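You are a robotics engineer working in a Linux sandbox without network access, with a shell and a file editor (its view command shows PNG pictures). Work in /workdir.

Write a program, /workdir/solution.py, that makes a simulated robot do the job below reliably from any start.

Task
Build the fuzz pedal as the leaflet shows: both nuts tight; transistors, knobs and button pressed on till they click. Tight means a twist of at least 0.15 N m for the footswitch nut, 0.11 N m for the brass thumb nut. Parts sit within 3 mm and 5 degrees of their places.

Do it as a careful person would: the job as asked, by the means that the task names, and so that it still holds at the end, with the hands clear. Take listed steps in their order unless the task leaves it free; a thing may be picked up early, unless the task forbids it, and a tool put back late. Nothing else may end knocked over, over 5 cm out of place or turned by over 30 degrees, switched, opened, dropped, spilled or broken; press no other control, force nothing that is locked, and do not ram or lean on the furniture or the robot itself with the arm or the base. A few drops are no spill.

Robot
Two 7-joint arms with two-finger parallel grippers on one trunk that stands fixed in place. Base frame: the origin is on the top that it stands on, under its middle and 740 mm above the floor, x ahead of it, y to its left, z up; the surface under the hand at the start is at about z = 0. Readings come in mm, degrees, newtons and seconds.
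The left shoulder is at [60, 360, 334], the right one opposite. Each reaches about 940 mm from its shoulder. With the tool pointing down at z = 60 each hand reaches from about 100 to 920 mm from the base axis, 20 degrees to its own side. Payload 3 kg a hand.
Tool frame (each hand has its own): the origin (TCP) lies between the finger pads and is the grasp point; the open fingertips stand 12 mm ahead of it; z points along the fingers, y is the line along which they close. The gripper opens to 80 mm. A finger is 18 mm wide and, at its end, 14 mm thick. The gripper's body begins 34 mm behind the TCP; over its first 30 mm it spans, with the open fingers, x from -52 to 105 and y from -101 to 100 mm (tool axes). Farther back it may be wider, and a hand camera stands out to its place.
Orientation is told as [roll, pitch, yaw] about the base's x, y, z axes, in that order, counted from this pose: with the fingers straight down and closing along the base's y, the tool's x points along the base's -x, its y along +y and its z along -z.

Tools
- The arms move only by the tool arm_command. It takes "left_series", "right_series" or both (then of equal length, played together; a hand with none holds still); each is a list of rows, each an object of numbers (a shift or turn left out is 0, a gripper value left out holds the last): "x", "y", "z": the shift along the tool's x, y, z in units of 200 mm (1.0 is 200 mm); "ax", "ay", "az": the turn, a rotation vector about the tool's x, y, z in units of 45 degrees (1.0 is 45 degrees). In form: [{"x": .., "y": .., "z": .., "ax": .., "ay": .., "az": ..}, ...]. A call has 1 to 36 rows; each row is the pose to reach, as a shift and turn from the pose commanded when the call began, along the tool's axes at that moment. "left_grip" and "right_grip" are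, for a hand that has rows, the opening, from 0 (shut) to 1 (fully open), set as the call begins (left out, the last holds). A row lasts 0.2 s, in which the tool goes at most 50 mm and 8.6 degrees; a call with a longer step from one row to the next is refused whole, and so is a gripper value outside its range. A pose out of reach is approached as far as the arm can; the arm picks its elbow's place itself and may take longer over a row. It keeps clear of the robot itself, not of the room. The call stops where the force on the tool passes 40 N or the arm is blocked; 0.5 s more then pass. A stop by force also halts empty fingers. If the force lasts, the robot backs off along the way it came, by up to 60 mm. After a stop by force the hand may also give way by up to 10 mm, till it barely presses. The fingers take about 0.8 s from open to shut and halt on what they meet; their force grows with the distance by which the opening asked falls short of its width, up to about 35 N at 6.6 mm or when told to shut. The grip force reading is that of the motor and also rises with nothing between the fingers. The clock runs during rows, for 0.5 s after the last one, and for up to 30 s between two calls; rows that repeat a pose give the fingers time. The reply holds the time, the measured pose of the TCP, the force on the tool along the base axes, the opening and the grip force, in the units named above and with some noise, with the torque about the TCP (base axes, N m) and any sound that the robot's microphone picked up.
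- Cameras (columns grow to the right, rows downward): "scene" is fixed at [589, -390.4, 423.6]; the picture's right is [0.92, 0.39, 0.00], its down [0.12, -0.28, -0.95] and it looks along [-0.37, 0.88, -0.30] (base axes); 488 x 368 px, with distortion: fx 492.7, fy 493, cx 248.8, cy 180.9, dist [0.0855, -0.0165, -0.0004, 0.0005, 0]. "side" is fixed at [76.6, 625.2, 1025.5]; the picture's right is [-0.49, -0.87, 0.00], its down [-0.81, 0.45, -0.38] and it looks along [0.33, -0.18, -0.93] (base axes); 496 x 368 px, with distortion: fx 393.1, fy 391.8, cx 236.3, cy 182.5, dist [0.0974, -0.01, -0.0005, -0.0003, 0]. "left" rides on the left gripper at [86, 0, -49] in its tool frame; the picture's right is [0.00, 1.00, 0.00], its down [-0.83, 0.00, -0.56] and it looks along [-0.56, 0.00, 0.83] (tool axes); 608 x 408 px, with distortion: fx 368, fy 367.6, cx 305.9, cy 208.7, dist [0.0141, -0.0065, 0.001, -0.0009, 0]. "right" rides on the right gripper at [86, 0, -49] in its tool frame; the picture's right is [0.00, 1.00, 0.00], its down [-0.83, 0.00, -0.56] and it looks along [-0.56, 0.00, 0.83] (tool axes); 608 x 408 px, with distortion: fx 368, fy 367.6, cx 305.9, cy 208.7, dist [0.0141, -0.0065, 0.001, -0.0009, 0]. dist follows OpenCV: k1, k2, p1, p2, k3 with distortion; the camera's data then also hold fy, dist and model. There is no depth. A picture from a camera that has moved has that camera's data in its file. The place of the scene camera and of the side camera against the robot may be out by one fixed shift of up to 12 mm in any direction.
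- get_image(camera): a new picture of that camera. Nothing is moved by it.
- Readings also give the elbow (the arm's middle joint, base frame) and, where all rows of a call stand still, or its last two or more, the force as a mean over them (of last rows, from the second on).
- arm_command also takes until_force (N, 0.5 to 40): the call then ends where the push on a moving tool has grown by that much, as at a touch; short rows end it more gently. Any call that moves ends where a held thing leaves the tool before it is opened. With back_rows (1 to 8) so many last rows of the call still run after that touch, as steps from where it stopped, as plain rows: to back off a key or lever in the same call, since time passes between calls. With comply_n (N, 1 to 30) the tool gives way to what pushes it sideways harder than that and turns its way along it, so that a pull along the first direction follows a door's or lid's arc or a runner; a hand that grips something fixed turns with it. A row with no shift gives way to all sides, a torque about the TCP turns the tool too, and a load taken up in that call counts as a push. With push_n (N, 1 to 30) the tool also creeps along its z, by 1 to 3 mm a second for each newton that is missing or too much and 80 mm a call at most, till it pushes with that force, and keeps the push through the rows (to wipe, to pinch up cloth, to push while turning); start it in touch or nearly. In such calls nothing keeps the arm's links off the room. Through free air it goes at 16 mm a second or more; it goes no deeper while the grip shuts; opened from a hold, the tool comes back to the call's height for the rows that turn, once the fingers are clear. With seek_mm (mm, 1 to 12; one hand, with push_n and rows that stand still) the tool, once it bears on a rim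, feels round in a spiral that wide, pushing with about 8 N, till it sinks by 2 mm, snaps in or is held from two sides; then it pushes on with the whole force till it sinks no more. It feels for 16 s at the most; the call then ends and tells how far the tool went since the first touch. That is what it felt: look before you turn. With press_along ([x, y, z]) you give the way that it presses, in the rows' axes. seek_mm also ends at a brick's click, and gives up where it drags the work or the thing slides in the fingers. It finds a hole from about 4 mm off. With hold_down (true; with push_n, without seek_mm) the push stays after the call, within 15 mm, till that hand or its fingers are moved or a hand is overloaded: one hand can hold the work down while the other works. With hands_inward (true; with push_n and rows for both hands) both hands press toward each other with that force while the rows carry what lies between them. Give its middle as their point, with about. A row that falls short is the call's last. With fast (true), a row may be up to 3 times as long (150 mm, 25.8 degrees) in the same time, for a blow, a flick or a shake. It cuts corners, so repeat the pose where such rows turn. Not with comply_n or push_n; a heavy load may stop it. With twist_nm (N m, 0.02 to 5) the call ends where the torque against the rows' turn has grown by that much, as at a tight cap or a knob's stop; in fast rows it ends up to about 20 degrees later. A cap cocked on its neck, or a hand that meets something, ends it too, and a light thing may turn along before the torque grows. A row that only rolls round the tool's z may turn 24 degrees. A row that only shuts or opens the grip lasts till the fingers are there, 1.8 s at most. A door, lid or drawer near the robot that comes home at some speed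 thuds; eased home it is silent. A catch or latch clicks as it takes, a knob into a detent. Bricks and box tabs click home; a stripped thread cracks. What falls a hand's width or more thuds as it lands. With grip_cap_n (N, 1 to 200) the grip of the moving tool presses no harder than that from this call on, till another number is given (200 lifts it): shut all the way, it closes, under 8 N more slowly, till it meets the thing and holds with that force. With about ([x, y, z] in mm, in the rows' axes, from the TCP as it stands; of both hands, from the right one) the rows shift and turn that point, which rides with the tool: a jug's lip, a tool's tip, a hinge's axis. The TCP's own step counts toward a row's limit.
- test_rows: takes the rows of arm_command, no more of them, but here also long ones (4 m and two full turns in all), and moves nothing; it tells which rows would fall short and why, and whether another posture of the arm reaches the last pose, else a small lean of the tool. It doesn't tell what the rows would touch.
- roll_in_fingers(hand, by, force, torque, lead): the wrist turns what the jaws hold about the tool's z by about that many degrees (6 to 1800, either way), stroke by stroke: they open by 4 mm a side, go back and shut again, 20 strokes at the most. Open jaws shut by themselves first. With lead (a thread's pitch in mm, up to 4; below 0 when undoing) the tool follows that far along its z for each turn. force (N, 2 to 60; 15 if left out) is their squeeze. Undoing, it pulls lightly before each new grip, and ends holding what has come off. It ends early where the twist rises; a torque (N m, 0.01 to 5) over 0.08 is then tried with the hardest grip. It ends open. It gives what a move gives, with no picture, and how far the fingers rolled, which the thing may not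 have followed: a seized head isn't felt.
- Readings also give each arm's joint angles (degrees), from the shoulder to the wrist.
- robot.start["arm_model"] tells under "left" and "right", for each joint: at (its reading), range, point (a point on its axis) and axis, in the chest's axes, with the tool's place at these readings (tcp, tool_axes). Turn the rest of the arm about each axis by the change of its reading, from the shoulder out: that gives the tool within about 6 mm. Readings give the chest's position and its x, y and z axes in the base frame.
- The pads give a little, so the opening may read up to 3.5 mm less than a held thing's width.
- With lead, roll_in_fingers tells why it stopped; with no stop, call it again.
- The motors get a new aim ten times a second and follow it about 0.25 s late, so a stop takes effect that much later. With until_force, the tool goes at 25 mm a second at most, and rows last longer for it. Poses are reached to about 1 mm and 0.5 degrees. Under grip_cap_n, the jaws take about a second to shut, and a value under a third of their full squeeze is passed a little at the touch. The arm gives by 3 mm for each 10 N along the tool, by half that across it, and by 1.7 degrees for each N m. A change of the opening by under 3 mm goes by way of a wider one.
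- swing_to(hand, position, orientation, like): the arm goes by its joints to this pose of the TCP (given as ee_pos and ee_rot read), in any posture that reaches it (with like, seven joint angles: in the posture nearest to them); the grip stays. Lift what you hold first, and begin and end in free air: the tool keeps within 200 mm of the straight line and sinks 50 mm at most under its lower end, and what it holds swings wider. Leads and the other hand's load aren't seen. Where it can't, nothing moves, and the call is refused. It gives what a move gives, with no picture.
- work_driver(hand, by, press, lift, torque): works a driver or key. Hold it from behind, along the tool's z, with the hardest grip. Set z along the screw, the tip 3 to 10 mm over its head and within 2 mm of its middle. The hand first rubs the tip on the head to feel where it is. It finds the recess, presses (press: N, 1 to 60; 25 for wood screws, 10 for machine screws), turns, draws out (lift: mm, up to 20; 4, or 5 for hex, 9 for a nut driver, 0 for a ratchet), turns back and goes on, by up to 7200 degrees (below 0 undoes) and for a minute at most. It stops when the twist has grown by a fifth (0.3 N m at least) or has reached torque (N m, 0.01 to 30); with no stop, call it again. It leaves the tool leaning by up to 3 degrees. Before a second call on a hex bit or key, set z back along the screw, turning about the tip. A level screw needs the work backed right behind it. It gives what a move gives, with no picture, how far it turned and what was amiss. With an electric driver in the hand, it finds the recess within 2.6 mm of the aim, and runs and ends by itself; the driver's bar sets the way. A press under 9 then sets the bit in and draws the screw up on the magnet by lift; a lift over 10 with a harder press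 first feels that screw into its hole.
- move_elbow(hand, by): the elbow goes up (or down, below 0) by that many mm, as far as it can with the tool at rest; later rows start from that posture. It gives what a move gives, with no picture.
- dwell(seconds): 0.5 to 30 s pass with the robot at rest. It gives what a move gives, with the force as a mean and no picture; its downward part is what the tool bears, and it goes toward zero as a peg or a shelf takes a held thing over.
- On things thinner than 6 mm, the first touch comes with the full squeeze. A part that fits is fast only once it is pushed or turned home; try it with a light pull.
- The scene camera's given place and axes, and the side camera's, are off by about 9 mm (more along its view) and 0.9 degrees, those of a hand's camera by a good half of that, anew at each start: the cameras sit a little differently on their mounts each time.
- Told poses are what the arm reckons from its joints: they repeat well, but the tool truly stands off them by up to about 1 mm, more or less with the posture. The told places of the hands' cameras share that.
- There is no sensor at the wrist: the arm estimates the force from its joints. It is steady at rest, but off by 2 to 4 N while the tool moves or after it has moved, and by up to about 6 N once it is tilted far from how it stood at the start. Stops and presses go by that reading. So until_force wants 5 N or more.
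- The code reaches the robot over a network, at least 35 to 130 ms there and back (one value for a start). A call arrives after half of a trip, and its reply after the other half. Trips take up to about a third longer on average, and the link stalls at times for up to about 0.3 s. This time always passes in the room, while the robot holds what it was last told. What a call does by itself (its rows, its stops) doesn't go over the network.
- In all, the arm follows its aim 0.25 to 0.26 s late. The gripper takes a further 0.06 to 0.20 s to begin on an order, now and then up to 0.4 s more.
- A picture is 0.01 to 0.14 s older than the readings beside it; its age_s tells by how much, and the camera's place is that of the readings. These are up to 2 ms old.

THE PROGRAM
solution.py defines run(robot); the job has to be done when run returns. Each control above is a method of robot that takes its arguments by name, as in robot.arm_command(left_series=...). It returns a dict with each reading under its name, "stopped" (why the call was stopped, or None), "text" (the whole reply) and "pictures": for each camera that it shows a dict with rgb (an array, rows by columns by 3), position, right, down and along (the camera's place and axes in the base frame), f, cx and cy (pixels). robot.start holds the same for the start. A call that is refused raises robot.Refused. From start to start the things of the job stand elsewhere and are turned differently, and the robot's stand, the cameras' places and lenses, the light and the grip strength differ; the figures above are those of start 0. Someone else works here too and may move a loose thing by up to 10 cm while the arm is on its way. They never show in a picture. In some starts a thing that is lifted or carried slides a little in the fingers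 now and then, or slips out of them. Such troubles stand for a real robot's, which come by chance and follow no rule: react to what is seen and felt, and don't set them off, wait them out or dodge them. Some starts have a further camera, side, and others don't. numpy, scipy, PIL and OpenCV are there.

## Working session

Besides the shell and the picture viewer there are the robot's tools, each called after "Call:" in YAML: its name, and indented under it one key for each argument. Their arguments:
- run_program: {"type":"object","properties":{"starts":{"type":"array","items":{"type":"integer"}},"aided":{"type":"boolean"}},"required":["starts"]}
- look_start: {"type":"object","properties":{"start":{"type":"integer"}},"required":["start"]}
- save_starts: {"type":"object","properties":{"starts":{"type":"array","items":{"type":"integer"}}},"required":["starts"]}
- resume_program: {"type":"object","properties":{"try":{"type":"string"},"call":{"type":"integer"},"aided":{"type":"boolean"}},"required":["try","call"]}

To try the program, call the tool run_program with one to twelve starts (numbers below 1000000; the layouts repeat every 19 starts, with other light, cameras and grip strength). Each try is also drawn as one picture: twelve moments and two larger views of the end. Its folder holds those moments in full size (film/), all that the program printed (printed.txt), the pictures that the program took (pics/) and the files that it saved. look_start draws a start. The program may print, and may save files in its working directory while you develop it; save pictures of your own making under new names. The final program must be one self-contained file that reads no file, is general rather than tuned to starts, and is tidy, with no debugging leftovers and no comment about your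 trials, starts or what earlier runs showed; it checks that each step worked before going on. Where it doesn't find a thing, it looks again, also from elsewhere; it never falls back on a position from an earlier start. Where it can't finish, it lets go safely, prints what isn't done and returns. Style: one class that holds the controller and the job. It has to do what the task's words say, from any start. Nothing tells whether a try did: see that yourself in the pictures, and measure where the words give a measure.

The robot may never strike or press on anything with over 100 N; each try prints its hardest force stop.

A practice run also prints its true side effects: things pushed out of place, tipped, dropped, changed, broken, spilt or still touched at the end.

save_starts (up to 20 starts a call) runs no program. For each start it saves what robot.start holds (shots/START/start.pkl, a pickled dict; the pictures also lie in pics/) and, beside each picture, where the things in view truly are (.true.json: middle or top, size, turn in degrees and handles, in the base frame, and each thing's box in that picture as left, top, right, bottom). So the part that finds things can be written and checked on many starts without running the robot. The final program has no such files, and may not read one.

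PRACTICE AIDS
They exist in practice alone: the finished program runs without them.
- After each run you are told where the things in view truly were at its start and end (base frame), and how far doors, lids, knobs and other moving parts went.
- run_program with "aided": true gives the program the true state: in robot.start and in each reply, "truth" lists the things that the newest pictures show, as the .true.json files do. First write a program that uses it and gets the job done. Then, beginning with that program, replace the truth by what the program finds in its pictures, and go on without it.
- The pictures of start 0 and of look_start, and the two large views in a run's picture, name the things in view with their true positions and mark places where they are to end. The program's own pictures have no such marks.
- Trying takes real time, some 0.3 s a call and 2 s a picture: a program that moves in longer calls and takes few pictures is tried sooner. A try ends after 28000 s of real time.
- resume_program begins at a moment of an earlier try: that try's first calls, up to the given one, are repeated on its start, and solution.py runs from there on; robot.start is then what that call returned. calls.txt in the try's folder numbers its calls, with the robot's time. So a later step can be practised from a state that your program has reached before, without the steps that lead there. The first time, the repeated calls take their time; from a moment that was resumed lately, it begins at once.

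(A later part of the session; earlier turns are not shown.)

```bash
cd /workdir; ls; ls src dev; wc -l src/*.py; cat src/00_head.py
```

```text
__pycache__
dev
pics
runs
shots
solution.py
src
src_v1
src_v2
src_v3
src_v4
src_v5
src_v6
src_v7
src_v8
start0
dev:
all5.sh
ba.py
balls.py
dev0.py
e1.py
e10.py
e11.py
e12.py
e13.py
e14.py
e15.py
e16.py
e17.py
e18.py
e19.py
e2.py
e20.py
e21.py
e22.py
e23.py
e24.py
e3.py
e30.py
e31.py
e32.py
e33.py
e34.py
e4.py
e5.py
e6.py
e7.py
e8.py
e9.py
ed.py
full.py
geo.py
keep.pkl
kin0.py
lib0.py
mk.sh
moved.py
off.py
p.sh
p60.py
p61.py
p62.py
p63.py
p64.py
p65.py
prof.py
sb.sh
screw.sh
sheet.py
show.py
t1.py
t10.py
t11.py
t12.py
t13.py
t14.py
t15.py
t16.py
t17.py
t18.py
t19.py
t2.py
t20.py
t21.py
t22.py
t23.py
t24.py
t25.py
t26.py
t27.py
t28.py
t29.py
t3.py
t30.py
t31.py
t32.py
t33.py
t34.py
t35.py
t36.py
t37.py
t38.py
t39.py
t4.py
t40.py
t41.py
t42.py
t43.py
t44.py
t45.py
t5.py
t6.py
t7.py
t8.py
t9.py
truth.py
why.py

src:
00_head.py
10_init.py
20_arm.py
30_see.py
40_find.py
50_handle.py
60_job.py
   248 src/00_head.py
    25 src/10_init.py
   380 src/20_arm.py
   229 src/30_see.py
   339 src/40_find.py
   440 src/50_handle.py
   361 src/60_job.py
  2022 total
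"""Build the fuzz pedal as its leaflet shows.

Lengths are in mm, poses are 4 x 4 matrices in the base frame. A part's frame has its origin under
its middle, z up and x towards the end of the pedal that carries the tall stud.
"""
import heapq
from functools import cache
from itertools import islice
from types import SimpleNamespace

import cv2
import numpy as np
from scipy.spatial.transform import Rotation


def box(x, y, length, width, low, high):
    return ('box', x, y, length / 2, width / 2, low, high)


def cylinder(x, y, diameter, low, high, top_diameter=None):
    return ('cylinder', x, y, diameter / 2, (top_diameter or diameter) / 2, low, high)


def rim(x, y, diameter, height):
    return ('rim', x, y, diameter / 2, diameter / 2, height, height)


def frame(x=0.0, y=0.0, z=0.0, yaw=0.0, pitch=0.0, roll=0.0):
    pose = np.eye(4)
    pose[:3, :3] = Rotation.from_euler('xyz', [roll, pitch, yaw], degrees=True).as_matrix()
    pose[:3, 3] = x, y, z
    return pose


def nudge(vector):
    """The pose made of a shift and a rotation vector in degrees."""
    pose = np.eye(4)
    pose[:3, :3] = cv2.Rodrigues(np.radians(np.array(vector[3:], float)))[0]
    pose[:3, 3] = vector[:3]
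    return pose


def offset(start, end):
    """Shift and rotation vector (degrees) from one pose to another, along the first one's axes."""
    change = inverse(start) @ end
    return np.r_[change[:3, 3], Rotation.from_matrix(change[:3, :3]).as_rotvec(degrees=True)]


def carry(pose, points):
    moved = points @ np.swapaxes(pose[..., :3, :3], -1, -2)
    return moved + (pose[:3, 3] if pose.ndim == 2 else pose[:, None, :3, 3])


def above(pose, rise):
    """The tool pose drawn back along the fingers till it is so much higher."""
    pose = np.array(pose)
    pose[..., :3, 3] += pose[..., :3, 2] * rise / np.minimum(pose[..., 2:3, 2], -0.5)
    return pose


def turned(pose, axis, angle):
    """The pose turned about an upright axis through a point."""
    return frame(*axis, angle) @ frame(*-axis) @ pose


def heading(pose):
    return np.degrees(np.arctan2(pose[1, 0], pose[0, 0]))


def length(vectors):
    return np.sqrt((np.asarray(vectors) ** 2).sum(-1))


def solid(*gaps):
    """Signed distance from a box, given the distances from its faces."""
    gaps = np.array(gaps)
    return np.sqrt((np.maximum(gaps, 0) ** 2).sum(0)) + np.minimum(gaps.max(0), 0)


def attitude(pose):
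    """1 for a part that stands, 0 for one that lies on its side, -1 for one that stands on its head."""
    return int(round(pose[2, 2]))


def resting(kind, up):
    """A part's pose in some attitude, from the point under its middle; one that lies has its top towards x."""
    _, _, _, radius, _, _, height = SHAPES[kind][0]
    dome = 2 * (kind == 'button')
    return {1: np.eye(4), 0: frame(-height / 2, 0, radius, pitch=90), -1: frame(z=height + dome, roll=180)}[up]


def among(thing, things):
    return any(thing is other for other in things)


inverse = np.linalg.inv
BOTH = (1, -1)
HANDS = ('left', 'right')
FIXED = (0, 0, 0, 0, 0, 0)
DOWN = np.diag([-1.0, 1.0, -1.0, 1.0])

# The arm's links as (offset along x, twist about x, offset along z), and balls that cover each link.
LINKS = [(0, 0, 0), (0, -90, 0), (0, 90, 316), (82.5, 90, 0), (-82.5, -90, 384), (0, 90, 0), (88, 90, 0)]
WRIST_TO_TCP = 207
BALLS = np.array(
    [(0, 0, y, z, r) for y, z, r in ((-75, 0, 60), (-30, -50, 60), (0, -120, 60), (0, -180, 60))]
    + [(1, 0, y, z, r) for y, z, r in ((0, 75, 60), (-55, 35, 60), (-120, 0, 60), (-175, 0, 60))]
    + [(2, 0, 0, -85, 58), (2, 45, 30, -40, 56), (2, 82, 58, 0, 58)]
    + [(3, 0, 0, 56, 58), (3, -45, 45, 30, 56), (3, -82, 95, 0, 60)]
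    + [(4, 0, 0, -220, 60), (4, 0, 45, -170, 50), (4, 0, 82, -120, 36), (4, 0, 92, -65, 40), (4, 0, 75, 0, 56)]
    + [(5, 0, 0, 5, 54), (5, 85, 32, 0, 52), (5, 88, -15, 0, 48), (6, 0, 0, 75, 48)]
    + [(7, 0, y, z, r) for y in (-74, -38, 0, 38, 74) for z, r in ((-62, 30), (-95, 33))]
    + [(7, 0, 64, -122, 30), (7, 0, -64, -122, 30), (7, -28, 0, -62, 30), (7, -28, 0, -92, 30)]
    + [(7, 93, 0, -72, 25), (7, 50, 0, -100, 20), (7, 0, 0, -8, 20)], float)
HAND_CORNERS = np.array([(-52, y, z) for y in (-22, 0, 22) for z in (-46, -100)] + [(93.5, 0, -48), (112, 0, -80)]
                        + [(x, y, -38) for x in (-28, 28) for y in range(-100, 101, 25)])
# Points of the hand, and how far the robot keeps each from the axis of an arm's column.
KEEP_OFF = np.array([(x, y * side, z, r) for side in BOTH for x, y, z, r in (
    (0, 78, -49, 122), (-2, 82, -96, 118), (106, 9, -70, 103), (-47, 14, -49, 103), (9, 0, -126, 154), (0, 15, 0, 85))])
OUTER_BALLS = slice(18, None)
INNER_BALLS = slice(0, 9)
PARKED = np.radians([0, -30, 0, -105, 0, 90, 0])

SHAPES = {
    'base': [box(0, 0, 180, 64, 2.5, 6), box(-62, 0, 27.8, 27.8, 6, 24.7), box(-62, 0, 21.6, 21.6, 24.7, 24.7),
             cylinder(-14, 0, 6, 6, 43), cylinder(70, 0, 6, 6, 55.8)]
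    + [cylinder(x, 20 * side, 5, 6, 26) for x in (-4, 64) for side in BOTH]
    + [box(30 + 26.6 * end, 0, 2.8, 33.6, 6, 13.7) for end in BOTH]
    + [box(30 + 20.1 * end, 15.4 * side, 15.8, 2.8, 6, 13.7) for end in BOTH for side in BOTH],
    'battery': [box(0, 0, 48.5, 26.5, 0, 17.5)],
    'board': [box(0, 0, 103, 46, 0, 1.65), rim(-41.5, 0, 7.8, 1.65), rim(42.5, 0, 7.8, 1.65)]
    + [piece for side in BOTH for piece in (
        cylinder(-17.5, 13.5 * side, 16, 1.65, 6.1), rim(-17.5, 13.5 * side, 10.45, 6.1),
        cylinder(10.5, 14.5 * side, 15.8, 1.65, 18.15), cylinder(10.5, 14.5 * side, 6, 18.15, 34.8))],
    'transistor': [cylinder(0, 0, 9.5, 0, 14.3)],
    'spacer': [cylinder(0, 0, 13, 0, 16.4), rim(0, 0, 7, 16.4), rim(0, 0, 7, -0.1)],
    'footswitch': [box(0, 0, 19.6, 19.6, 0, 27), cylinder(0, 0, 11.2, 27, 40), cylinder(0, 0, 7.7, 40, 49)],
    'cover': [box(0, 0, 172, 56, 0, 43), rim(-62, 0, 13.4, 43), rim(70, 0, 7.5, 43),
              rim(38, 14.5, 8.75, 43), rim(38, -14.5, 8.75, 43)],
    'thumb nut': [cylinder(0, 0, 15.6, 0, 10), rim(0, 0, 6.7, 10), rim(0, 0, 6.7, -0.1)],
    'footswitch nut': [cylinder(0, 0, 23.2, 0, 8.4), rim(0, 0, 12.6, 8.4), rim(0, 0, 12.6, -0.1)],
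    'knob': [cylinder(0, 0, 17, 0, 14.5, 15), rim(0, 0, 11.3, 14.6), rim(0, 0, 6.8, -0.1)],
    'button': [cylinder(0, 0, 22, 0, 10), rim(0, 0, 8.5, -0.1)],
    'guitar knob': [cylinder(0, 0, 23.5, 0, 15, 22), rim(0, 0, 17.2, 15.5)],
    'guitar switch tip': [cylinder(0, 0, 12, 0, 17.2, 6.4)],
}
# The colours of each kind of thing and where they show; the first one is where the search for it starts.
PAINT = {
    'cover': [('yellow', rim(-42, 0, 8, 43)), ('yellow', box(0, 0, 164, 49, 43, 43)), ('plain', box(0, 0, 220, 104, 22, 22))],
    'base': [('dark', rim(-62, 0, 8, 18)), ('dark', box(-62, 0, 24.5, 24.5, 24, 24)), ('dark', box(3.4, 0, 0.1, 30, 12, 12)),
             ('dark', box(56.6, 0, 0.1, 30, 12, 12)), ('not dark', box(-62, 0, 46, 54, 6, 6))],
    'board': [('green', rim(32, 0, 4, 1)), ('green', box(0, 0, 97, 40, 1, 1)), ('plain', box(0, 0, 115, 58, 0, 0)),
              ('light', rim(-17.5, 13.5, 13.2, 6)), ('light', rim(-17.5, -13.5, 13.2, 6))],
    'battery': [('green', rim(16, 0, 4, 17.5)), ('green', box(0, 0, 42, 22, 17.5, 17.5))],
    'footswitch': [('blue', rim(0, 0, 16, 14)), ('blue', box(0, 0, 17, 17, 26, 26))],
    'transistor': [('red', rim(0, 0, 4, 12))],
    'thumb nut': [('yellow', rim(0, 0, 12, 9))],
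    'spacer': [('light', rim(0, 0, 10, 16.7))],
    'knob': [('light', rim(0, 0, 13.5, 14))],
    'footswitch nut': [('odd', rim(0, 0, 19, 9)), ('plain', rim(0, 0, 19, 9))],
    'button': [('dark', rim(0, 0, 17, 9)), ('dark', rim(0, 0, 7, 11))],
    'guitar knob': [('dark', rim(0, 0, 21.5, 12))],
    'guitar switch tip': [('light', rim(0, 0, 4, 14))],
}
# Further colours that show when a thing stands alone on the table.
PAINT_ALONE = {
    'cover': [('dark', rim(-62, 0, 3, 43))],
    'base': [('plain', box(30, 0, 24, 14, 6, 6))],
    'board': [],
    'battery': [('plain', box(0, 0, 68, 46, 9, 9))],
    'footswitch': [('plain', rim(0, 0, 50, 14))],
    'transistor': [('plain', rim(0, 0, 24, 8))],
    'thumb nut': [('plain', rim(0, 0, 28, 5))],
    'spacer': [('not light', rim(0, 0, 2, 16.7)), ('not light', rim(0, 0, 24, 14))],
    'knob': [('not light', rim(0, 0, 28, 10)), ('not dark', rim(0, 0, 4, 14.7))],
    'footswitch nut': [('not light', rim(0, 0, 4, 9)), ('not odd', rim(0, 0, 42, 4))],
    'button': [('not dark', rim(0, 0, 38, 5))],
    'guitar knob': [('not dark', rim(0, 0, 9, 15)), ('not dark', rim(0, 0, 42, 7))],
    'guitar switch tip': [('not light', rim(0, 0, 20, 10))],
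}
# Points that are white on the battery's label, and green when it lies the other way round.
LABEL = np.array([(x, y, 17.5) for x, y in ((-5.5, 5), (2.5, 8), (2.5, 2.3), (-1, 2.2), (-2.7, -5), (2, -6.7))])
ANY_TURN = tuple(range(0, 360, 15))
SYMMETRY = {'base': (0,), 'battery': (0,), 'board': (0,), 'cover': (0,), 'footswitch': (0, 90, 180, 270)}
SEARCH_TURNS = {**dict.fromkeys(SYMMETRY, (-6, -3, 0, 3, 6)), 'footswitch': range(-42, 45, 7)}
# How a part is held: where (x, y), how far the fingertips stay over its foot, its width there, and the hand's turns.
HOLDS = {
    'base': [(-14, 0, 30, 6, ANY_TURN[::2])],
    'battery': [(0, 0, 4, 26.5, (0, 180))],
    'board': [(10.5, 0, 5, 44.8, (0, 180))],
    'transistor': [(0, 0, 6.5, 9.6, (0,))],
    'spacer': [(0, 0, 5, 13, (0,))],
    'footswitch': [(0, 0, 10, 19.8, (0,))],
    'cover': [(-34, 0, 20, 56, (0,)), (34, 0, 20, 56, (180,))],
    'thumb nut': [(0, 0, 2.5, 16, (0,))],
    'footswitch nut': [(0, 0, 2.5, 24, (0,))],
    'knob': [(0, 0, 3, 16.5, (0,))],
    'button': [(0, 0, 2.5, 22, (0,))],
}
# Further holds that serve to fetch a part from a tight corner, but not to fit it.
SPARE_HOLDS = {
    'base': [(-62, 0, 10, 27.8, (0, 90, 180, 270)), (70, 0, 40, 6, ANY_TURN[::2])],
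    'battery': [(0, 0, 4, 48, (90, 270)), (14, 0, 4, 26.5, (0, 180)), (-14, 0, 4, 26.5, (0, 180))],
    'board': [(10.5, 14.5 * side, 20, 6, ANY_TURN[::2]) for side in BOTH],
    'transistor': [(0, 0, 2, 9.6, (0,))],
    'spacer': [(0, 0, 2, 13, (0,))],
    'footswitch': [(0, 0, 28, 11.8, (0, 22, 45, 68))],
    'cover': [(x, 0, 20, 56, (0, 180)) for x in (0, 54, -54, 74, -74)],
}
# Leans of the hand, each with how far the part then stands ahead of the grasp point.
LEANS = [(0, 0), (-18, 0), (20, 0), (-34, 0), (40, 0), (-34, 4), (55, 4), (-34, 7), (55, 7), (58, 7), (55, 9)]
# Leans of the hand for taking a part that lies on its side and for standing it up; it rights itself by the rest.
TUMBLES = [(-34, 45), (45, -34)]
PECKS = [(0, 0), (1, 0), (-1, 0), (0, 1), (0, -1), (1.4, 1), (-1.4, -1), (1.4, -1), (-1.4, 1), (2.2, 0), (-2.2, 0)]
CALIBRATION_VIEWS = [(0, 0, (-70, -20, 200)), (0, 0, (70, -20, 200)), (60, 30, (0, 0, 200)), (120, 0, (0, -55, 170)),
                     (180, 25, (-70, -20, 210)), (180, 25, (70, -20, 210)), (240, 0, (0, 25, 220)), (300, 30, (0, -45, 190))]
CAMERA_ERRORS = (-24, -16, -8, 0, 8, 16, 24)
HOVER = 72
ATTEMPTS = 30
REPEATS = 7
WALL_GAP = 12
WORK_WIDTH = 720
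GUITAR_HEIGHT = 36
RAKE = 75
LARGE = ('cover', 'board', 'base')
BLIND_HOLES = ('knob', 'button')
# The leaflet's steps: part, what it goes on, its seat there, how far over the seat it is still clear, and the way.
STEPS = [SimpleNamespace(kind=kind, host=host, seat=frame(*seat), entry=entry, way=way) for kind, host, seat, entry, way in (
    ('battery', 'base', (30, 0, 6), 8, 'lay'),
    ('board', 'base', (27.5, 0, 26), 31, 'lay'),
    ('transistor', 'board', (-17.5, 13.5, 1.65), 4.5, 'press'),
    ('transistor', 'board', (-17.5, -13.5, 1.65), 4.5, 'press'),
    ('spacer', 'base', (-14, 0, 27.65), 16.5, 'lay'),
    ('spacer', 'base', (70, 0, 27.65), 29.5, 'lay'),
    ('footswitch', 'base', (-62, 0, 18), 7, 'lay'),
    ('cover', 'base', (0, 0, 6), 62, 'lay'),
    ('thumb nut', 'cover', (70, 0, 43), 8, 'screw'),
    ('footswitch nut', 'cover', (-62, 0, 43), 20, 'screw'),
    ('knob', 'cover', (38, 14.5, 45), 11, 'press'),
    ('knob', 'cover', (38, -14.5, 45), 11, 'press'),
    ('button', 'cover', (-62, 0, 54), 9, 'press'))]
TIGHT = {'thumb nut': 0.11, 'footswitch nut': 0.15}
NUT_HEIGHT = {'thumb nut': 11.0, 'footswitch nut': 9.0}
THREAD_PITCH = 1.0
THREAD_LENGTH = 5.5
TIGHTENING_STROKES = 42
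TWIST_ERROR = 0.25
STRANGERS = ['guitar knob'] * 3 + ['guitar switch tip']
```

```bash
cd /workdir; cat src/10_init.py src/20_arm.py
```

```text
LEAFLET_LEAN = np.radians(27)
TRAVEL_FLOOR = 74


class PedalBuilder:
    """Controls both arms, finds the parts with the hand cameras and builds the pedal."""

    def __init__(self, robot):
        self.robot = robot
        self.wall = 530.0
        self.leaflet = frame(450, 600)
        self.things = [SimpleNamespace(kind=kind, pose=None, seat=None, near=None, misfits=0)
                       for kind in ['base'] + [step.kind for step in STEPS] + STRANGERS]
        self.things[0].seat = np.eye(4)
        self.random, self.whim = np.random.default_rng(1), 0.0
        self.known_edges, self.fittings, self.reserved = {}, [], []
        self.todo, self.resumed = list(STEPS), None
        self.arms = [self.make_arm(hand) for hand in HANDS]

    def log(self, *words):
        print(*words)

    def trace(self, *words):
        pass

    # ---------------------------------------------------------------- kinematics

    def make_arm(self, hand):
        model = self.robot.start['arm_model'][hand]
        side = -1 if hand == 'left' else 1
        sign = np.array([side, 1, side, -1, side, -1, side])
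        zero = np.array([0, 0, 0, 0, 0, 180, 45 * side])
        limits = np.sort(np.radians(np.array(model['range']) * sign[:, None] + zero[:, None]), axis=1)
        arm = SimpleNamespace(
            name=hand, sign=sign, zero=zero, low=limits[:, 0], high=limits[:, 1],
            shoulder=np.add(model['point'][0], self.robot.start['chest position']),
            flange=frame(z=WRIST_TO_TCP), calibrated=False, misses=0, load=None, roadmap=None, refused=[],
            parked=PARKED + np.radians(zero) * (np.arange(7) == 6))
        arm.low[4], arm.high[4], arm.high[5] = np.radians([-135, 135, 195])
        self.note(self.robot.start, arm)
        arm.flange = frame(z=WRIST_TO_TCP, yaw=45 * round(heading(inverse(self.links(arm, arm.q)[0, 7]) @ arm.pose) / 45))
        arm.aim, arm.camera = arm.pose, inverse(arm.pose) @ self.camera_pose(self.robot.start['pictures'][hand])
        return arm

    @staticmethod
    def links(arm, postures):
        """The frames of the seven links and of the tool, for each posture."""
        postures = np.atleast_2d(postures)
        frames = np.zeros((len(postures), 8, 4, 4))
        pose = np.eye(4)
        pose[:3, 3] = arm.shoulder
        for joint, (along, twist, up) in enumerate(LINKS):
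            c, s = np.cos(postures[:, joint]), np.sin(postures[:, joint])
            ct, st = np.cos(np.radians(twist)), np.sin(np.radians(twist))
            step = np.zeros((len(postures), 4, 4))
            step[:, :3, 0] = np.c_[c, s * ct, s * st]
            step[:, :3, 1] = np.c_[-s, c * ct, c * st]
            step[:, :3, 2] = 0, -st, ct
            step[:, :, 3] = along, -st * up, ct * up, 1
            pose = frames[:, joint] = pose @ step
        frames[:, 7] = pose @ arm.flange
        return frames

    @staticmethod
    def postures(arm, poses, step=5):
        """All postures that give the tool poses, by the last joint's angle, and the pose that each one gives."""
        last = np.arange(arm.low[6] + 0.05, arm.high[6], np.radians(step))
        index = np.repeat(np.arange(len(poses)), len(last))
        q7 = np.tile(last, len(poses))[:, None]
        hub = (np.asarray(poses) @ inverse(arm.flange))[index]
        x6 = hub[:, :3, 0] * np.cos(q7) - hub[:, :3, 1] * np.sin(q7)
        y6 = -hub[:, :3, 2]
        z6 = np.cross(x6, y6)
        reach = hub[:, :3, 3] - LINKS[6][0] * x6 - arm.shoulder
        bend, upper, fore = LINKS[3][0], LINKS[2][2], LINKS[4][2]
        a, b = np.hypot(upper, bend), np.hypot(fore, bend)
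        found = []

        def dot(u, v):
            return (u * v).sum(1, keepdims=True)

        with np.errstate(invalid='ignore', divide='ignore'):
            q4 = np.arccos((a * a + b * b - dot(reach, reach)) / (2 * a * b))
            q4 += np.arctan2(upper, bend) + np.arctan2(fore, bend) - 2 * np.pi
            across = bend * (np.cos(q4) - 1) + upper * np.sin(q4)
            along = fore - bend * np.sin(q4) + upper * np.cos(q4)
            spread = np.arccos(along / np.hypot(dot(reach, x6), dot(reach, y6)))
            for wrist in BOTH:
                q6 = (np.arctan2(dot(reach, x6), dot(reach, y6)) + wrist * spread + 1) % (2 * np.pi) - 1
                z5 = x6 * np.sin(q6) + y6 * np.cos(q6)
                x4 = (reach - along * z5) / across
                q5 = np.arctan2(dot(x4, z6), dot(x4, x6 * np.cos(q6) - y6 * np.sin(q6)))
                z3, x3 = x4 * np.sin(q4) + z5 * np.cos(q4), x4 * np.cos(q4) - z5 * np.sin(q4)
                for lean in BOTH:
                    q1, q2 = np.arctan2(lean * z3[:, 1:2], lean * z3[:, :1]), lean * np.arccos(z3[:, 2:])
                    x2 = np.c_[np.cos(q1) * np.cos(q2), np.sin(q1) * np.cos(q2), -np.sin(q2)]
                    q3 = np.arctan2(x3[:, 1:2] * np.cos(q1) - x3[:, :1] * np.sin(q1), dot(x3, x2))
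                    found.append(np.c_[q1, q2, q3, q4, q5, q6, q7])
        found, index = np.vstack(found), np.tile(index, 4)
        valid = ((found > arm.low + 0.04) & (found < arm.high - 0.04)).all(1)
        return found[valid], index[valid]

    def follow(self, arm, postures, poses):
        """The postures that the arm takes on a short straight move to the poses, and whether it gets there."""
        postures = np.atleast_2d(postures).copy()
        for _ in range(10):
            frames = self.links(arm, postures)
            tool = frames[:, 7]
            turn = Rotation.from_matrix(poses[..., :3, :3] @ tool[:, :3, :3].transpose(0, 2, 1)).as_rotvec()
            error = np.c_[(poses[..., :3, 3] - tool[:, :3, 3]) / 300, turn]
            axes = frames[:, :7, :3, 2]
            rates = np.concatenate([np.cross(axes, tool[:, None, :3, 3] - frames[:, :7, :3, 3]) / 300, axes], 2)
            step = rates @ np.linalg.solve(rates.transpose(0, 2, 1) @ rates + 1e-4 * np.eye(6), error[..., None])
            step = step[..., 0] * np.minimum(1, 0.3 / (np.abs(step).max(1) + 1e-9))
            postures += step
            if np.abs(error).max() < 1e-3:
                break
        inside = ((postures > arm.low + 0.015) & (postures < arm.high - 0.015)).all(1)
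        return postures, inside & (np.abs(error).max(1) < 3e-3)

    def balls(self, arm, postures):
        frames = self.links(arm, postures)[:, BALLS[:, 0].astype(int)]
        return (frames[..., :3, :3] @ BALLS[:, 1:4, None])[..., 0] + frames[..., :3, 3]

    # ---------------------------------------------------------------- clearances

    def room_gap(self, points):
        """Distance of points from the walls, the leaflets, the mast and the feet of both arms."""
        x, y, z = np.moveaxis(points, -1, 0)
        u, v, _ = np.moveaxis(carry(inverse(self.leaflet), points), -1, 0)
        gaps = [self.wall - y, y + 540, self.leaflet[0, 3] + 205 - x,
                solid(z * np.sin(LEAFLET_LEAN) - u * np.cos(LEAFLET_LEAN), v - 210, z - 268),
                solid(np.hypot(x, y) - 50, z - 70), solid(np.abs(x + 24) - 96, np.abs(y) - 28, np.abs(z - 92) - 16),
                np.hypot(x + 15 + 0.1 * z, y) - 28]
        for arm in self.arms:
            ahead, aside = x - arm.shoulder[0], y - arm.shoulder[1]
            gaps.append(solid(np.hypot(ahead - np.clip(ahead, -90, 0), aside) - 73 + 0.08 * z.clip(0, 140), z - 140))
            gaps.append(solid(np.abs(ahead + 70) - 88, np.abs(aside) - 94, z - 22))
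        return np.min(gaps, 0)

    def tool_gap(self, poses, load=None):
        """The least distance of the hand and its load from the room, and from the zone that the robot keeps free."""
        hand = BALLS[BALLS[:, 0] == 7]
        marks = carry(poses, KEEP_OFF[:, :3])
        gaps = self.room_gap(carry(poses, hand[:, 1:4])) - hand[:, 4]
        gaps[:, -1] += 10
        gaps = [gaps] + [length(marks[..., :2] - arm.shoulder[:2] * (1.07, 0.983)) - KEEP_OFF[:, 3] + 2 for arm in self.arms]
        if load:
            gaps.append(self.room_gap(carry(poses @ load.grip, self.cloud(load.kind, 25))) + 8)
        return np.hstack(gaps).min(1)

    def arm_gap(self, arm, postures, beside=None):
        """The least distance of the arm from the room and the robot; the other arm is parked unless its posture is given."""
        postures = np.atleast_2d(postures)
        balls, radius = self.balls(arm, postures), BALLS[:, 4]
        other, limb = self.other(arm), (BALLS[:, 0] > 0) & (BALLS[:, 0] < 7)
        gap = (np.minimum(self.room_gap(balls[:, limb]), balls[:, limb, 2] - 25) - radius[limb]).min(1)
        folded = np.degrees(postures[:, 3] - 0.3 * postures[:, 4]) + 179
        gap = np.min([gap, self.wall - 60 - balls[:, 0, 1], 5 + 6 * folded], 0)
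        for mine, theirs, sizes in ((OUTER_BALLS, balls[:, INNER_BALLS], radius[INNER_BALLS] + 8),
                                    (slice(4, None), self.balls(other, other.parked if beside is None else beside), radius + 5)):
            own = balls[:, mine]
            square = (own ** 2).sum(2)[:, :, None] + (theirs ** 2).sum(2)[:, None] - 2 * own @ theirs.transpose(0, 2, 1)
            gap = np.minimum(gap, (np.sqrt(square.clip(0)) - radius[mine, None] - sizes).min((1, 2)))
        return np.minimum(gap, self.tool_gap(self.links(arm, postures)[:, 7], arm.load))

    def lowest(self, arm, poses):
        """The height of the lowest point of the hand and its load, at one or more tool poses."""
        points = self.hand_corners(arm.gap)
        if arm.load:
            points = np.vstack([points, carry(arm.load.grip, self.cloud(arm.load.kind, 25))])
        return carry(poses, points)[..., 2].min(-1)

    def cloud(self, kind, step=3.0):
        """Points on a part's edges and sides and, for the cover, on its top."""
        solids = SHAPES[kind] + [rim(x, y, 2 * a, z) for form, x, y, a, _, low, high in SHAPES[kind] if form == 'cylinder'
                                 for z in np.arange(low + 2 * step, high, 2 * step)]
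        if kind == 'cover':
            solids.append(box(0, 0, 140, 20, 43, 43))
        return self.edges(solids, step)[:, :3]

    @staticmethod
    def hand_corners(opening):
        return np.vstack([HAND_CORNERS] + [(x, side * (opening / 2 + 14), 12) for x in (-9, 9) for side in BOTH])

    def hand_gap(self, poses, opening, things):
        """For each tool pose, how near the hand is to the things; below zero if it meets the table or the guitar."""
        poses, half = np.asarray(poses), opening / 2
        _, y, z = np.moveaxis(carry(poses, self.hand_corners(opening)), -1, 0)
        z[:, :-4] -= GUITAR_HEIGHT * (y[:, :-4] < self.wall - WORK_WIDTH - 10)
        gaps = np.where(z.min(1) > 0.8, 100.0, -1.0)
        for thing in things:
            near = (length(thing.pose[:3, 3] - poses[:, :3, 3]) < 300) & (gaps > 0)
            points = carry(thing.pose, self.cloud(thing.kind))
            x, y, z = np.moveaxis((points - poses[near, None, :3, 3]) @ poses[near, :3, :3], -1, 0)
            y = np.abs(y)
            parts = [solid(np.abs(x) - 9, np.abs(y - half - 7) - 7, z - 12), solid(np.abs(x) - 32, y - 102, z + 34),
                     solid(np.abs(x) - 11, np.abs(y - half - 15) - 11, z + 10), solid(np.abs(x - 26) - 78, y - 22, z + 46),
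                     solid(np.hypot(x, y) - 58, z + 110)]
            gaps[near] = np.minimum(gaps[near], np.min(parts, (0, 2)))
        return gaps

    def other(self, arm):
        return self.arms[arm is self.arms[0]]

    @staticmethod
    def idle(arm):
        return np.abs(arm.q - arm.parked).max() < 0.3

    # ---------------------------------------------------------------- moving

    @staticmethod
    def note(reply, arm):
        roll, pitch, yaw = reply[arm.name + '_ee_rot']
        arm.pose = frame(*reply[arm.name + '_ee_pos'], yaw, pitch, roll) @ DOWN
        arm.q = np.radians(np.array(reply[arm.name + '_joint angles']) * arm.sign + arm.zero)
        arm.gap = reply[arm.name + '_finger_gap']
        arm.force = np.array(reply[arm.name + '_force'])
        arm.twist = reply[arm.name + '_wrist_torque'][2]

    def call(self, control, **arguments):
        reply = getattr(self.robot, control)(**arguments)
        for arm in self.arms:
            self.note(reply, arm)
        return reply

    def foresee(self, arm, changes):
        """A setback if the arm, which picks its own posture on a straight move, would then touch something."""
        postures = [arm.q]
        for change in changes:
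            postures.append(self.follow(arm, postures[-1], arm.aim @ nudge(change))[0][0])
        gaps = self.arm_gap(arm, postures, self.other(arm).q)
        if gaps.min() < min(-10, gaps[0] - 3):
            self.trace('foreseen', gaps, np.degrees(arm.q).round())
            arm.refused.append(arm.q)
            raise RuntimeError('the arm has no room for a move')

    def send(self, arm, changes, opening=None, **options):
        """Play rows of shifts and turns; the reply tells whether they were stopped."""
        self.foresee(arm, changes)
        options[arm.name + '_series'] = [dict(zip(('x', 'y', 'z', 'ax', 'ay', 'az'), row.tolist()))
                                         for row in np.array(changes) / np.repeat([200, 45], 3)]
        if opening is not None:
            options[arm.name + '_grip'] = float(np.clip(opening / 80, 0, 1))
        reply = self.call('arm_command', **options)
        arm.aim = arm.pose if reply['stopped'] or 'out of reach' in reply['text'] else arm.aim @ nudge(changes[-1])
        self.check_load(arm, reply)
        if reply['stopped'] and not options.keys() & {'until_force', 'twist_nm'}:
            raise RuntimeError('the hand was stopped on its way')
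        return reply

    def check_load(self, arm, reply):
        if arm.load and (arm.gap < arm.load.width - 3 or 'left the tool' in str(reply['stopped'])):
            thing, arm.load = arm.load, None
            self.lose(thing, arm.pose[:3, 3])
            raise RuntimeError(f'the {thing.kind} slipped out of the fingers')

    def move(self, arm, *poses, step=35.0, opening=None, **options):
        """Take the tool straight to one pose after the other."""
        rows = [np.zeros(6)]
        for pose in poses:
            leg = offset(arm.aim, pose) - rows[-1]
            count = int(np.clip(np.ceil(max(length(leg[:3]) / step, length(leg[3:]) / 7)), 1, 36 // len(poses)))
            rows += list(rows[-1] + np.linspace(0, 1, count + 1)[1:, None] * leg)
        return self.send(arm, rows[1:] or rows, opening, **options)

    def roll(self, arm, angle, opening=None, push=0.0, step=23.0, **options):
        """Set the fingers, then roll the tool about its own axis, pushed so much farther along it."""
        angles = np.linspace(0, angle, int(abs(angle) / step) + 2)
        rows = [FIXED] + [(0, 0, push * (1 + abs(turn) / 600), 0, 0, turn) for turn in angles]
        return self.send(arm, rows, opening, **options)

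    def settle(self, arm, pose):
        """Go to a pose in free air and take out what the arm is then still off by."""
        reply = self.move(arm, pose)
        for _ in range(2):
            error = offset(arm.pose, pose)
            if reply['stopped'] or length(error[:2]) < 0.6 and abs(error[2]) < 1.5 and length(error[3:]) < 0.5:
                break
            reply = self.move(arm, arm.aim @ nudge(error))
        return reply

    @staticmethod
    def allowed(arm, postures):
        """Which postures are not like one to which the robot refused to swing."""
        return np.all([np.abs(postures - old).max(1) > 0.35 for old in arm.refused] + [np.ones(len(postures))], 0)

    def route(self, arm, goal):
        """Postures by which the arm can swing to the goal, clear of everything, or None."""
        def gaps(postures):
            heights = self.lowest(arm, self.links(arm, postures)[:, 7])
            return np.minimum(self.arm_gap(arm, postures, self.other(arm).q), heights - TRAVEL_FLOOR + 20)

        ends = np.array([arm.q, goal])
        margin = min(20.0, gaps(ends).min() - 2)
        if arm.roadmap is None:
            random = np.random.default_rng(0)
            side = np.sign(arm.shoulder[1])
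            poses = [frame(x, y * side, z, yaw) @ DOWN for x, y, z, yaw in
                     random.uniform([150, -100, 200, -180], [560, 480, 620, 180], (400, 4))]
            arm.roadmap = random.permutation(self.postures(arm, poses, 25)[0])[:900]
        tools = self.links(arm, ends)[:, 7]
        nodes = [arm.parked[None], arm.roadmap]
        for shift in ((0, 0, 30), (0, 0, 60), (0, 0, 130), (60, 0, 100), (-50, 0, 100), (60, -60, 100), (60, 60, 100)):
            lifted, reached = self.follow(arm, ends, frame(*shift) @ tools)
            nodes.append(lifted[reached])
        nodes = np.vstack(nodes)
        nodes = np.vstack([ends, nodes[(gaps(nodes) > 25) & self.allowed(arm, nodes)]])
        weights = np.array([1.5, 1.5, 1.5, 1.2, 1, 1, 0.5])
        remaining = length((nodes - goal) * weights)
        tolls = 0.3 + bool(arm.load) * (self.links(arm, nodes)[:, 7, 2, 3] - tools[:, 2, 3].max()).clip(0) / 100
        queue, parents = [(0.0, 0.0, 0, 0)], {}
        for _ in range(4000):
            if not queue:
                break
            _, cost, node, parent = heapq.heappop(queue)
            if node in parents:
                continue
            count = int(np.abs(nodes[node] - nodes[parent]).max() / 0.05) + 2
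            leg = np.linspace(nodes[parent], nodes[node], count)
            near = np.minimum(length(leg - ends[0]), length(leg - ends[1]))
            if node and (gaps(leg) < np.minimum(20, margin + 30 * near)).any():
                continue
            parents[node] = parent
            if node == 1:
                path = [1]
                while path[0]:
                    path.insert(0, parents[path[0]])
                return nodes[path]
            costs = cost + length((nodes - nodes[node]) * weights) + tolls
            for after in np.r_[1, np.argsort(costs + remaining)[:30], np.argsort(costs)[:30]]:
                heapq.heappush(queue, (costs[after] + 1.5 * remaining[after], costs[after], after, node))
        return None

    def swing(self, arm, start, end):
        """Swing along one leg of a route, in halves where need be; False if the arm did not get to its end."""
        track = self.links(arm, np.linspace(start, end, 9))[:, 7]
        bow = track[:, :3, 3] - np.linspace(track[0, :3, 3], track[-1, :3, 3], 9)
        angles = Rotation.from_matrix((track[-1] @ DOWN)[:3, :3]).as_euler('xyz', degrees=True)
        reply = None
        if length(bow).max() < 120 and track[:, 2, 3].min() > track[[0, -1], 2, 3].min() - 30:
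            try:
                reply = self.call('swing_to', hand=arm.name, position=track[-1, :3, 3].tolist(),
                                  orientation=angles.tolist(), like=((np.degrees(end) - arm.zero) * arm.sign).tolist())
            except self.robot.Refused as refusal:
                self.trace('swing refused', refusal, arm, np.degrees(arm.q).round(1).tolist(), np.degrees(end).round(1).tolist())
        if reply is None:
            middle = (start + end) / 2
            return np.abs(end - start).max() > 0.3 and self.swing(arm, start, middle) and self.swing(arm, middle, end)
        there = not reply['stopped'] and length(offset(arm.pose, track[-1])[:3]) < 8
        self.trace('swing', arm, end, there)
        arm.aim = track[-1] if there else arm.pose
        self.check_load(arm, reply)
        return there

    def travel(self, arm, goal):
        """Park the other arm and swing to a posture; False if there is no way."""
        other = self.other(arm)
        if goal is not arm.parked and not self.idle(other) and not self.travel(other, other.parked):
            return False
        for _ in range(3):
            if np.abs(arm.q - goal).max() < 0.01:
                return True
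            path = self.route(arm, goal)
            if path is None:
                break
            missed = next((end for start, end in zip(path, path[1:]) if not self.swing(arm, start, end)), None)
            if missed is None:
                return True
            if (missed == goal).all():
                break
            arm.refused.append(missed)
        arm.refused.append(goal)
        return False

    def options(self, arm, poses, rise=0.0, margin=5.0, start=None):
        """The best posture for each tool pose that the arm can take and also reach from `rise` above it.

        Gives (cost, index of the pose, posture above it), cheapest first. Postures like `start` are cheaper.
        """
        poses = np.reshape(poses, (-1, 4, 4))
        free = np.flatnonzero(self.tool_gap(poses) > margin) if len(poses) else []
        if not len(free):
            return []
        low, index = self.postures(arm, poses[free], 5 if len(free) < 40 else 10)
        if not len(low):
            return []
        index = free[index]
        slack = np.minimum(low - arm.low, arm.high - low)
        cost = (np.clip(0.45 - slack, 0, None) ** 2).sum(1) * 25 + 0.25 * (low[:, [2, 4]] ** 2).sum(1)
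        cost += 8 * np.clip(low[:, 3] + 0.8, 0, None) + self.whim * self.random.random(len(poses))[index]
        cost += 0.12 * length(low - arm.q) if start is None else 0.6 * length((low - start) * (1, 1, 1, 1, 1, 1, 0.3))
        gap = np.concatenate([self.arm_gap(arm, low[first:first + 500]) for first in range(0, len(low), 500)])
        cost += ((45 - gap).clip(0) / 20) ** 2 + ((15 - gap).clip(0) / 4) ** 2
        order = np.lexsort((cost, index))
        order = order[gap[order] > margin]
        order = order[np.arange(len(order)) - np.searchsorted(index[order], index[order]) < 8]
        high, index, cost = low[order], index[order], cost[order]
        for share in (0.5, 1) if rise and len(order) else ():
            high, reached = self.follow(arm, high, above(poses[index], rise * share))
            cost = np.where(reached & (self.arm_gap(arm, high) > margin), cost, np.inf)
        best, usable = {}, np.flatnonzero(np.isfinite(cost) & self.allowed(arm, high))
        for i in usable[np.argsort(cost[usable])]:
            best.setdefault(index[i], (cost[i], index[i], high[i]))
        return list(best.values())
```

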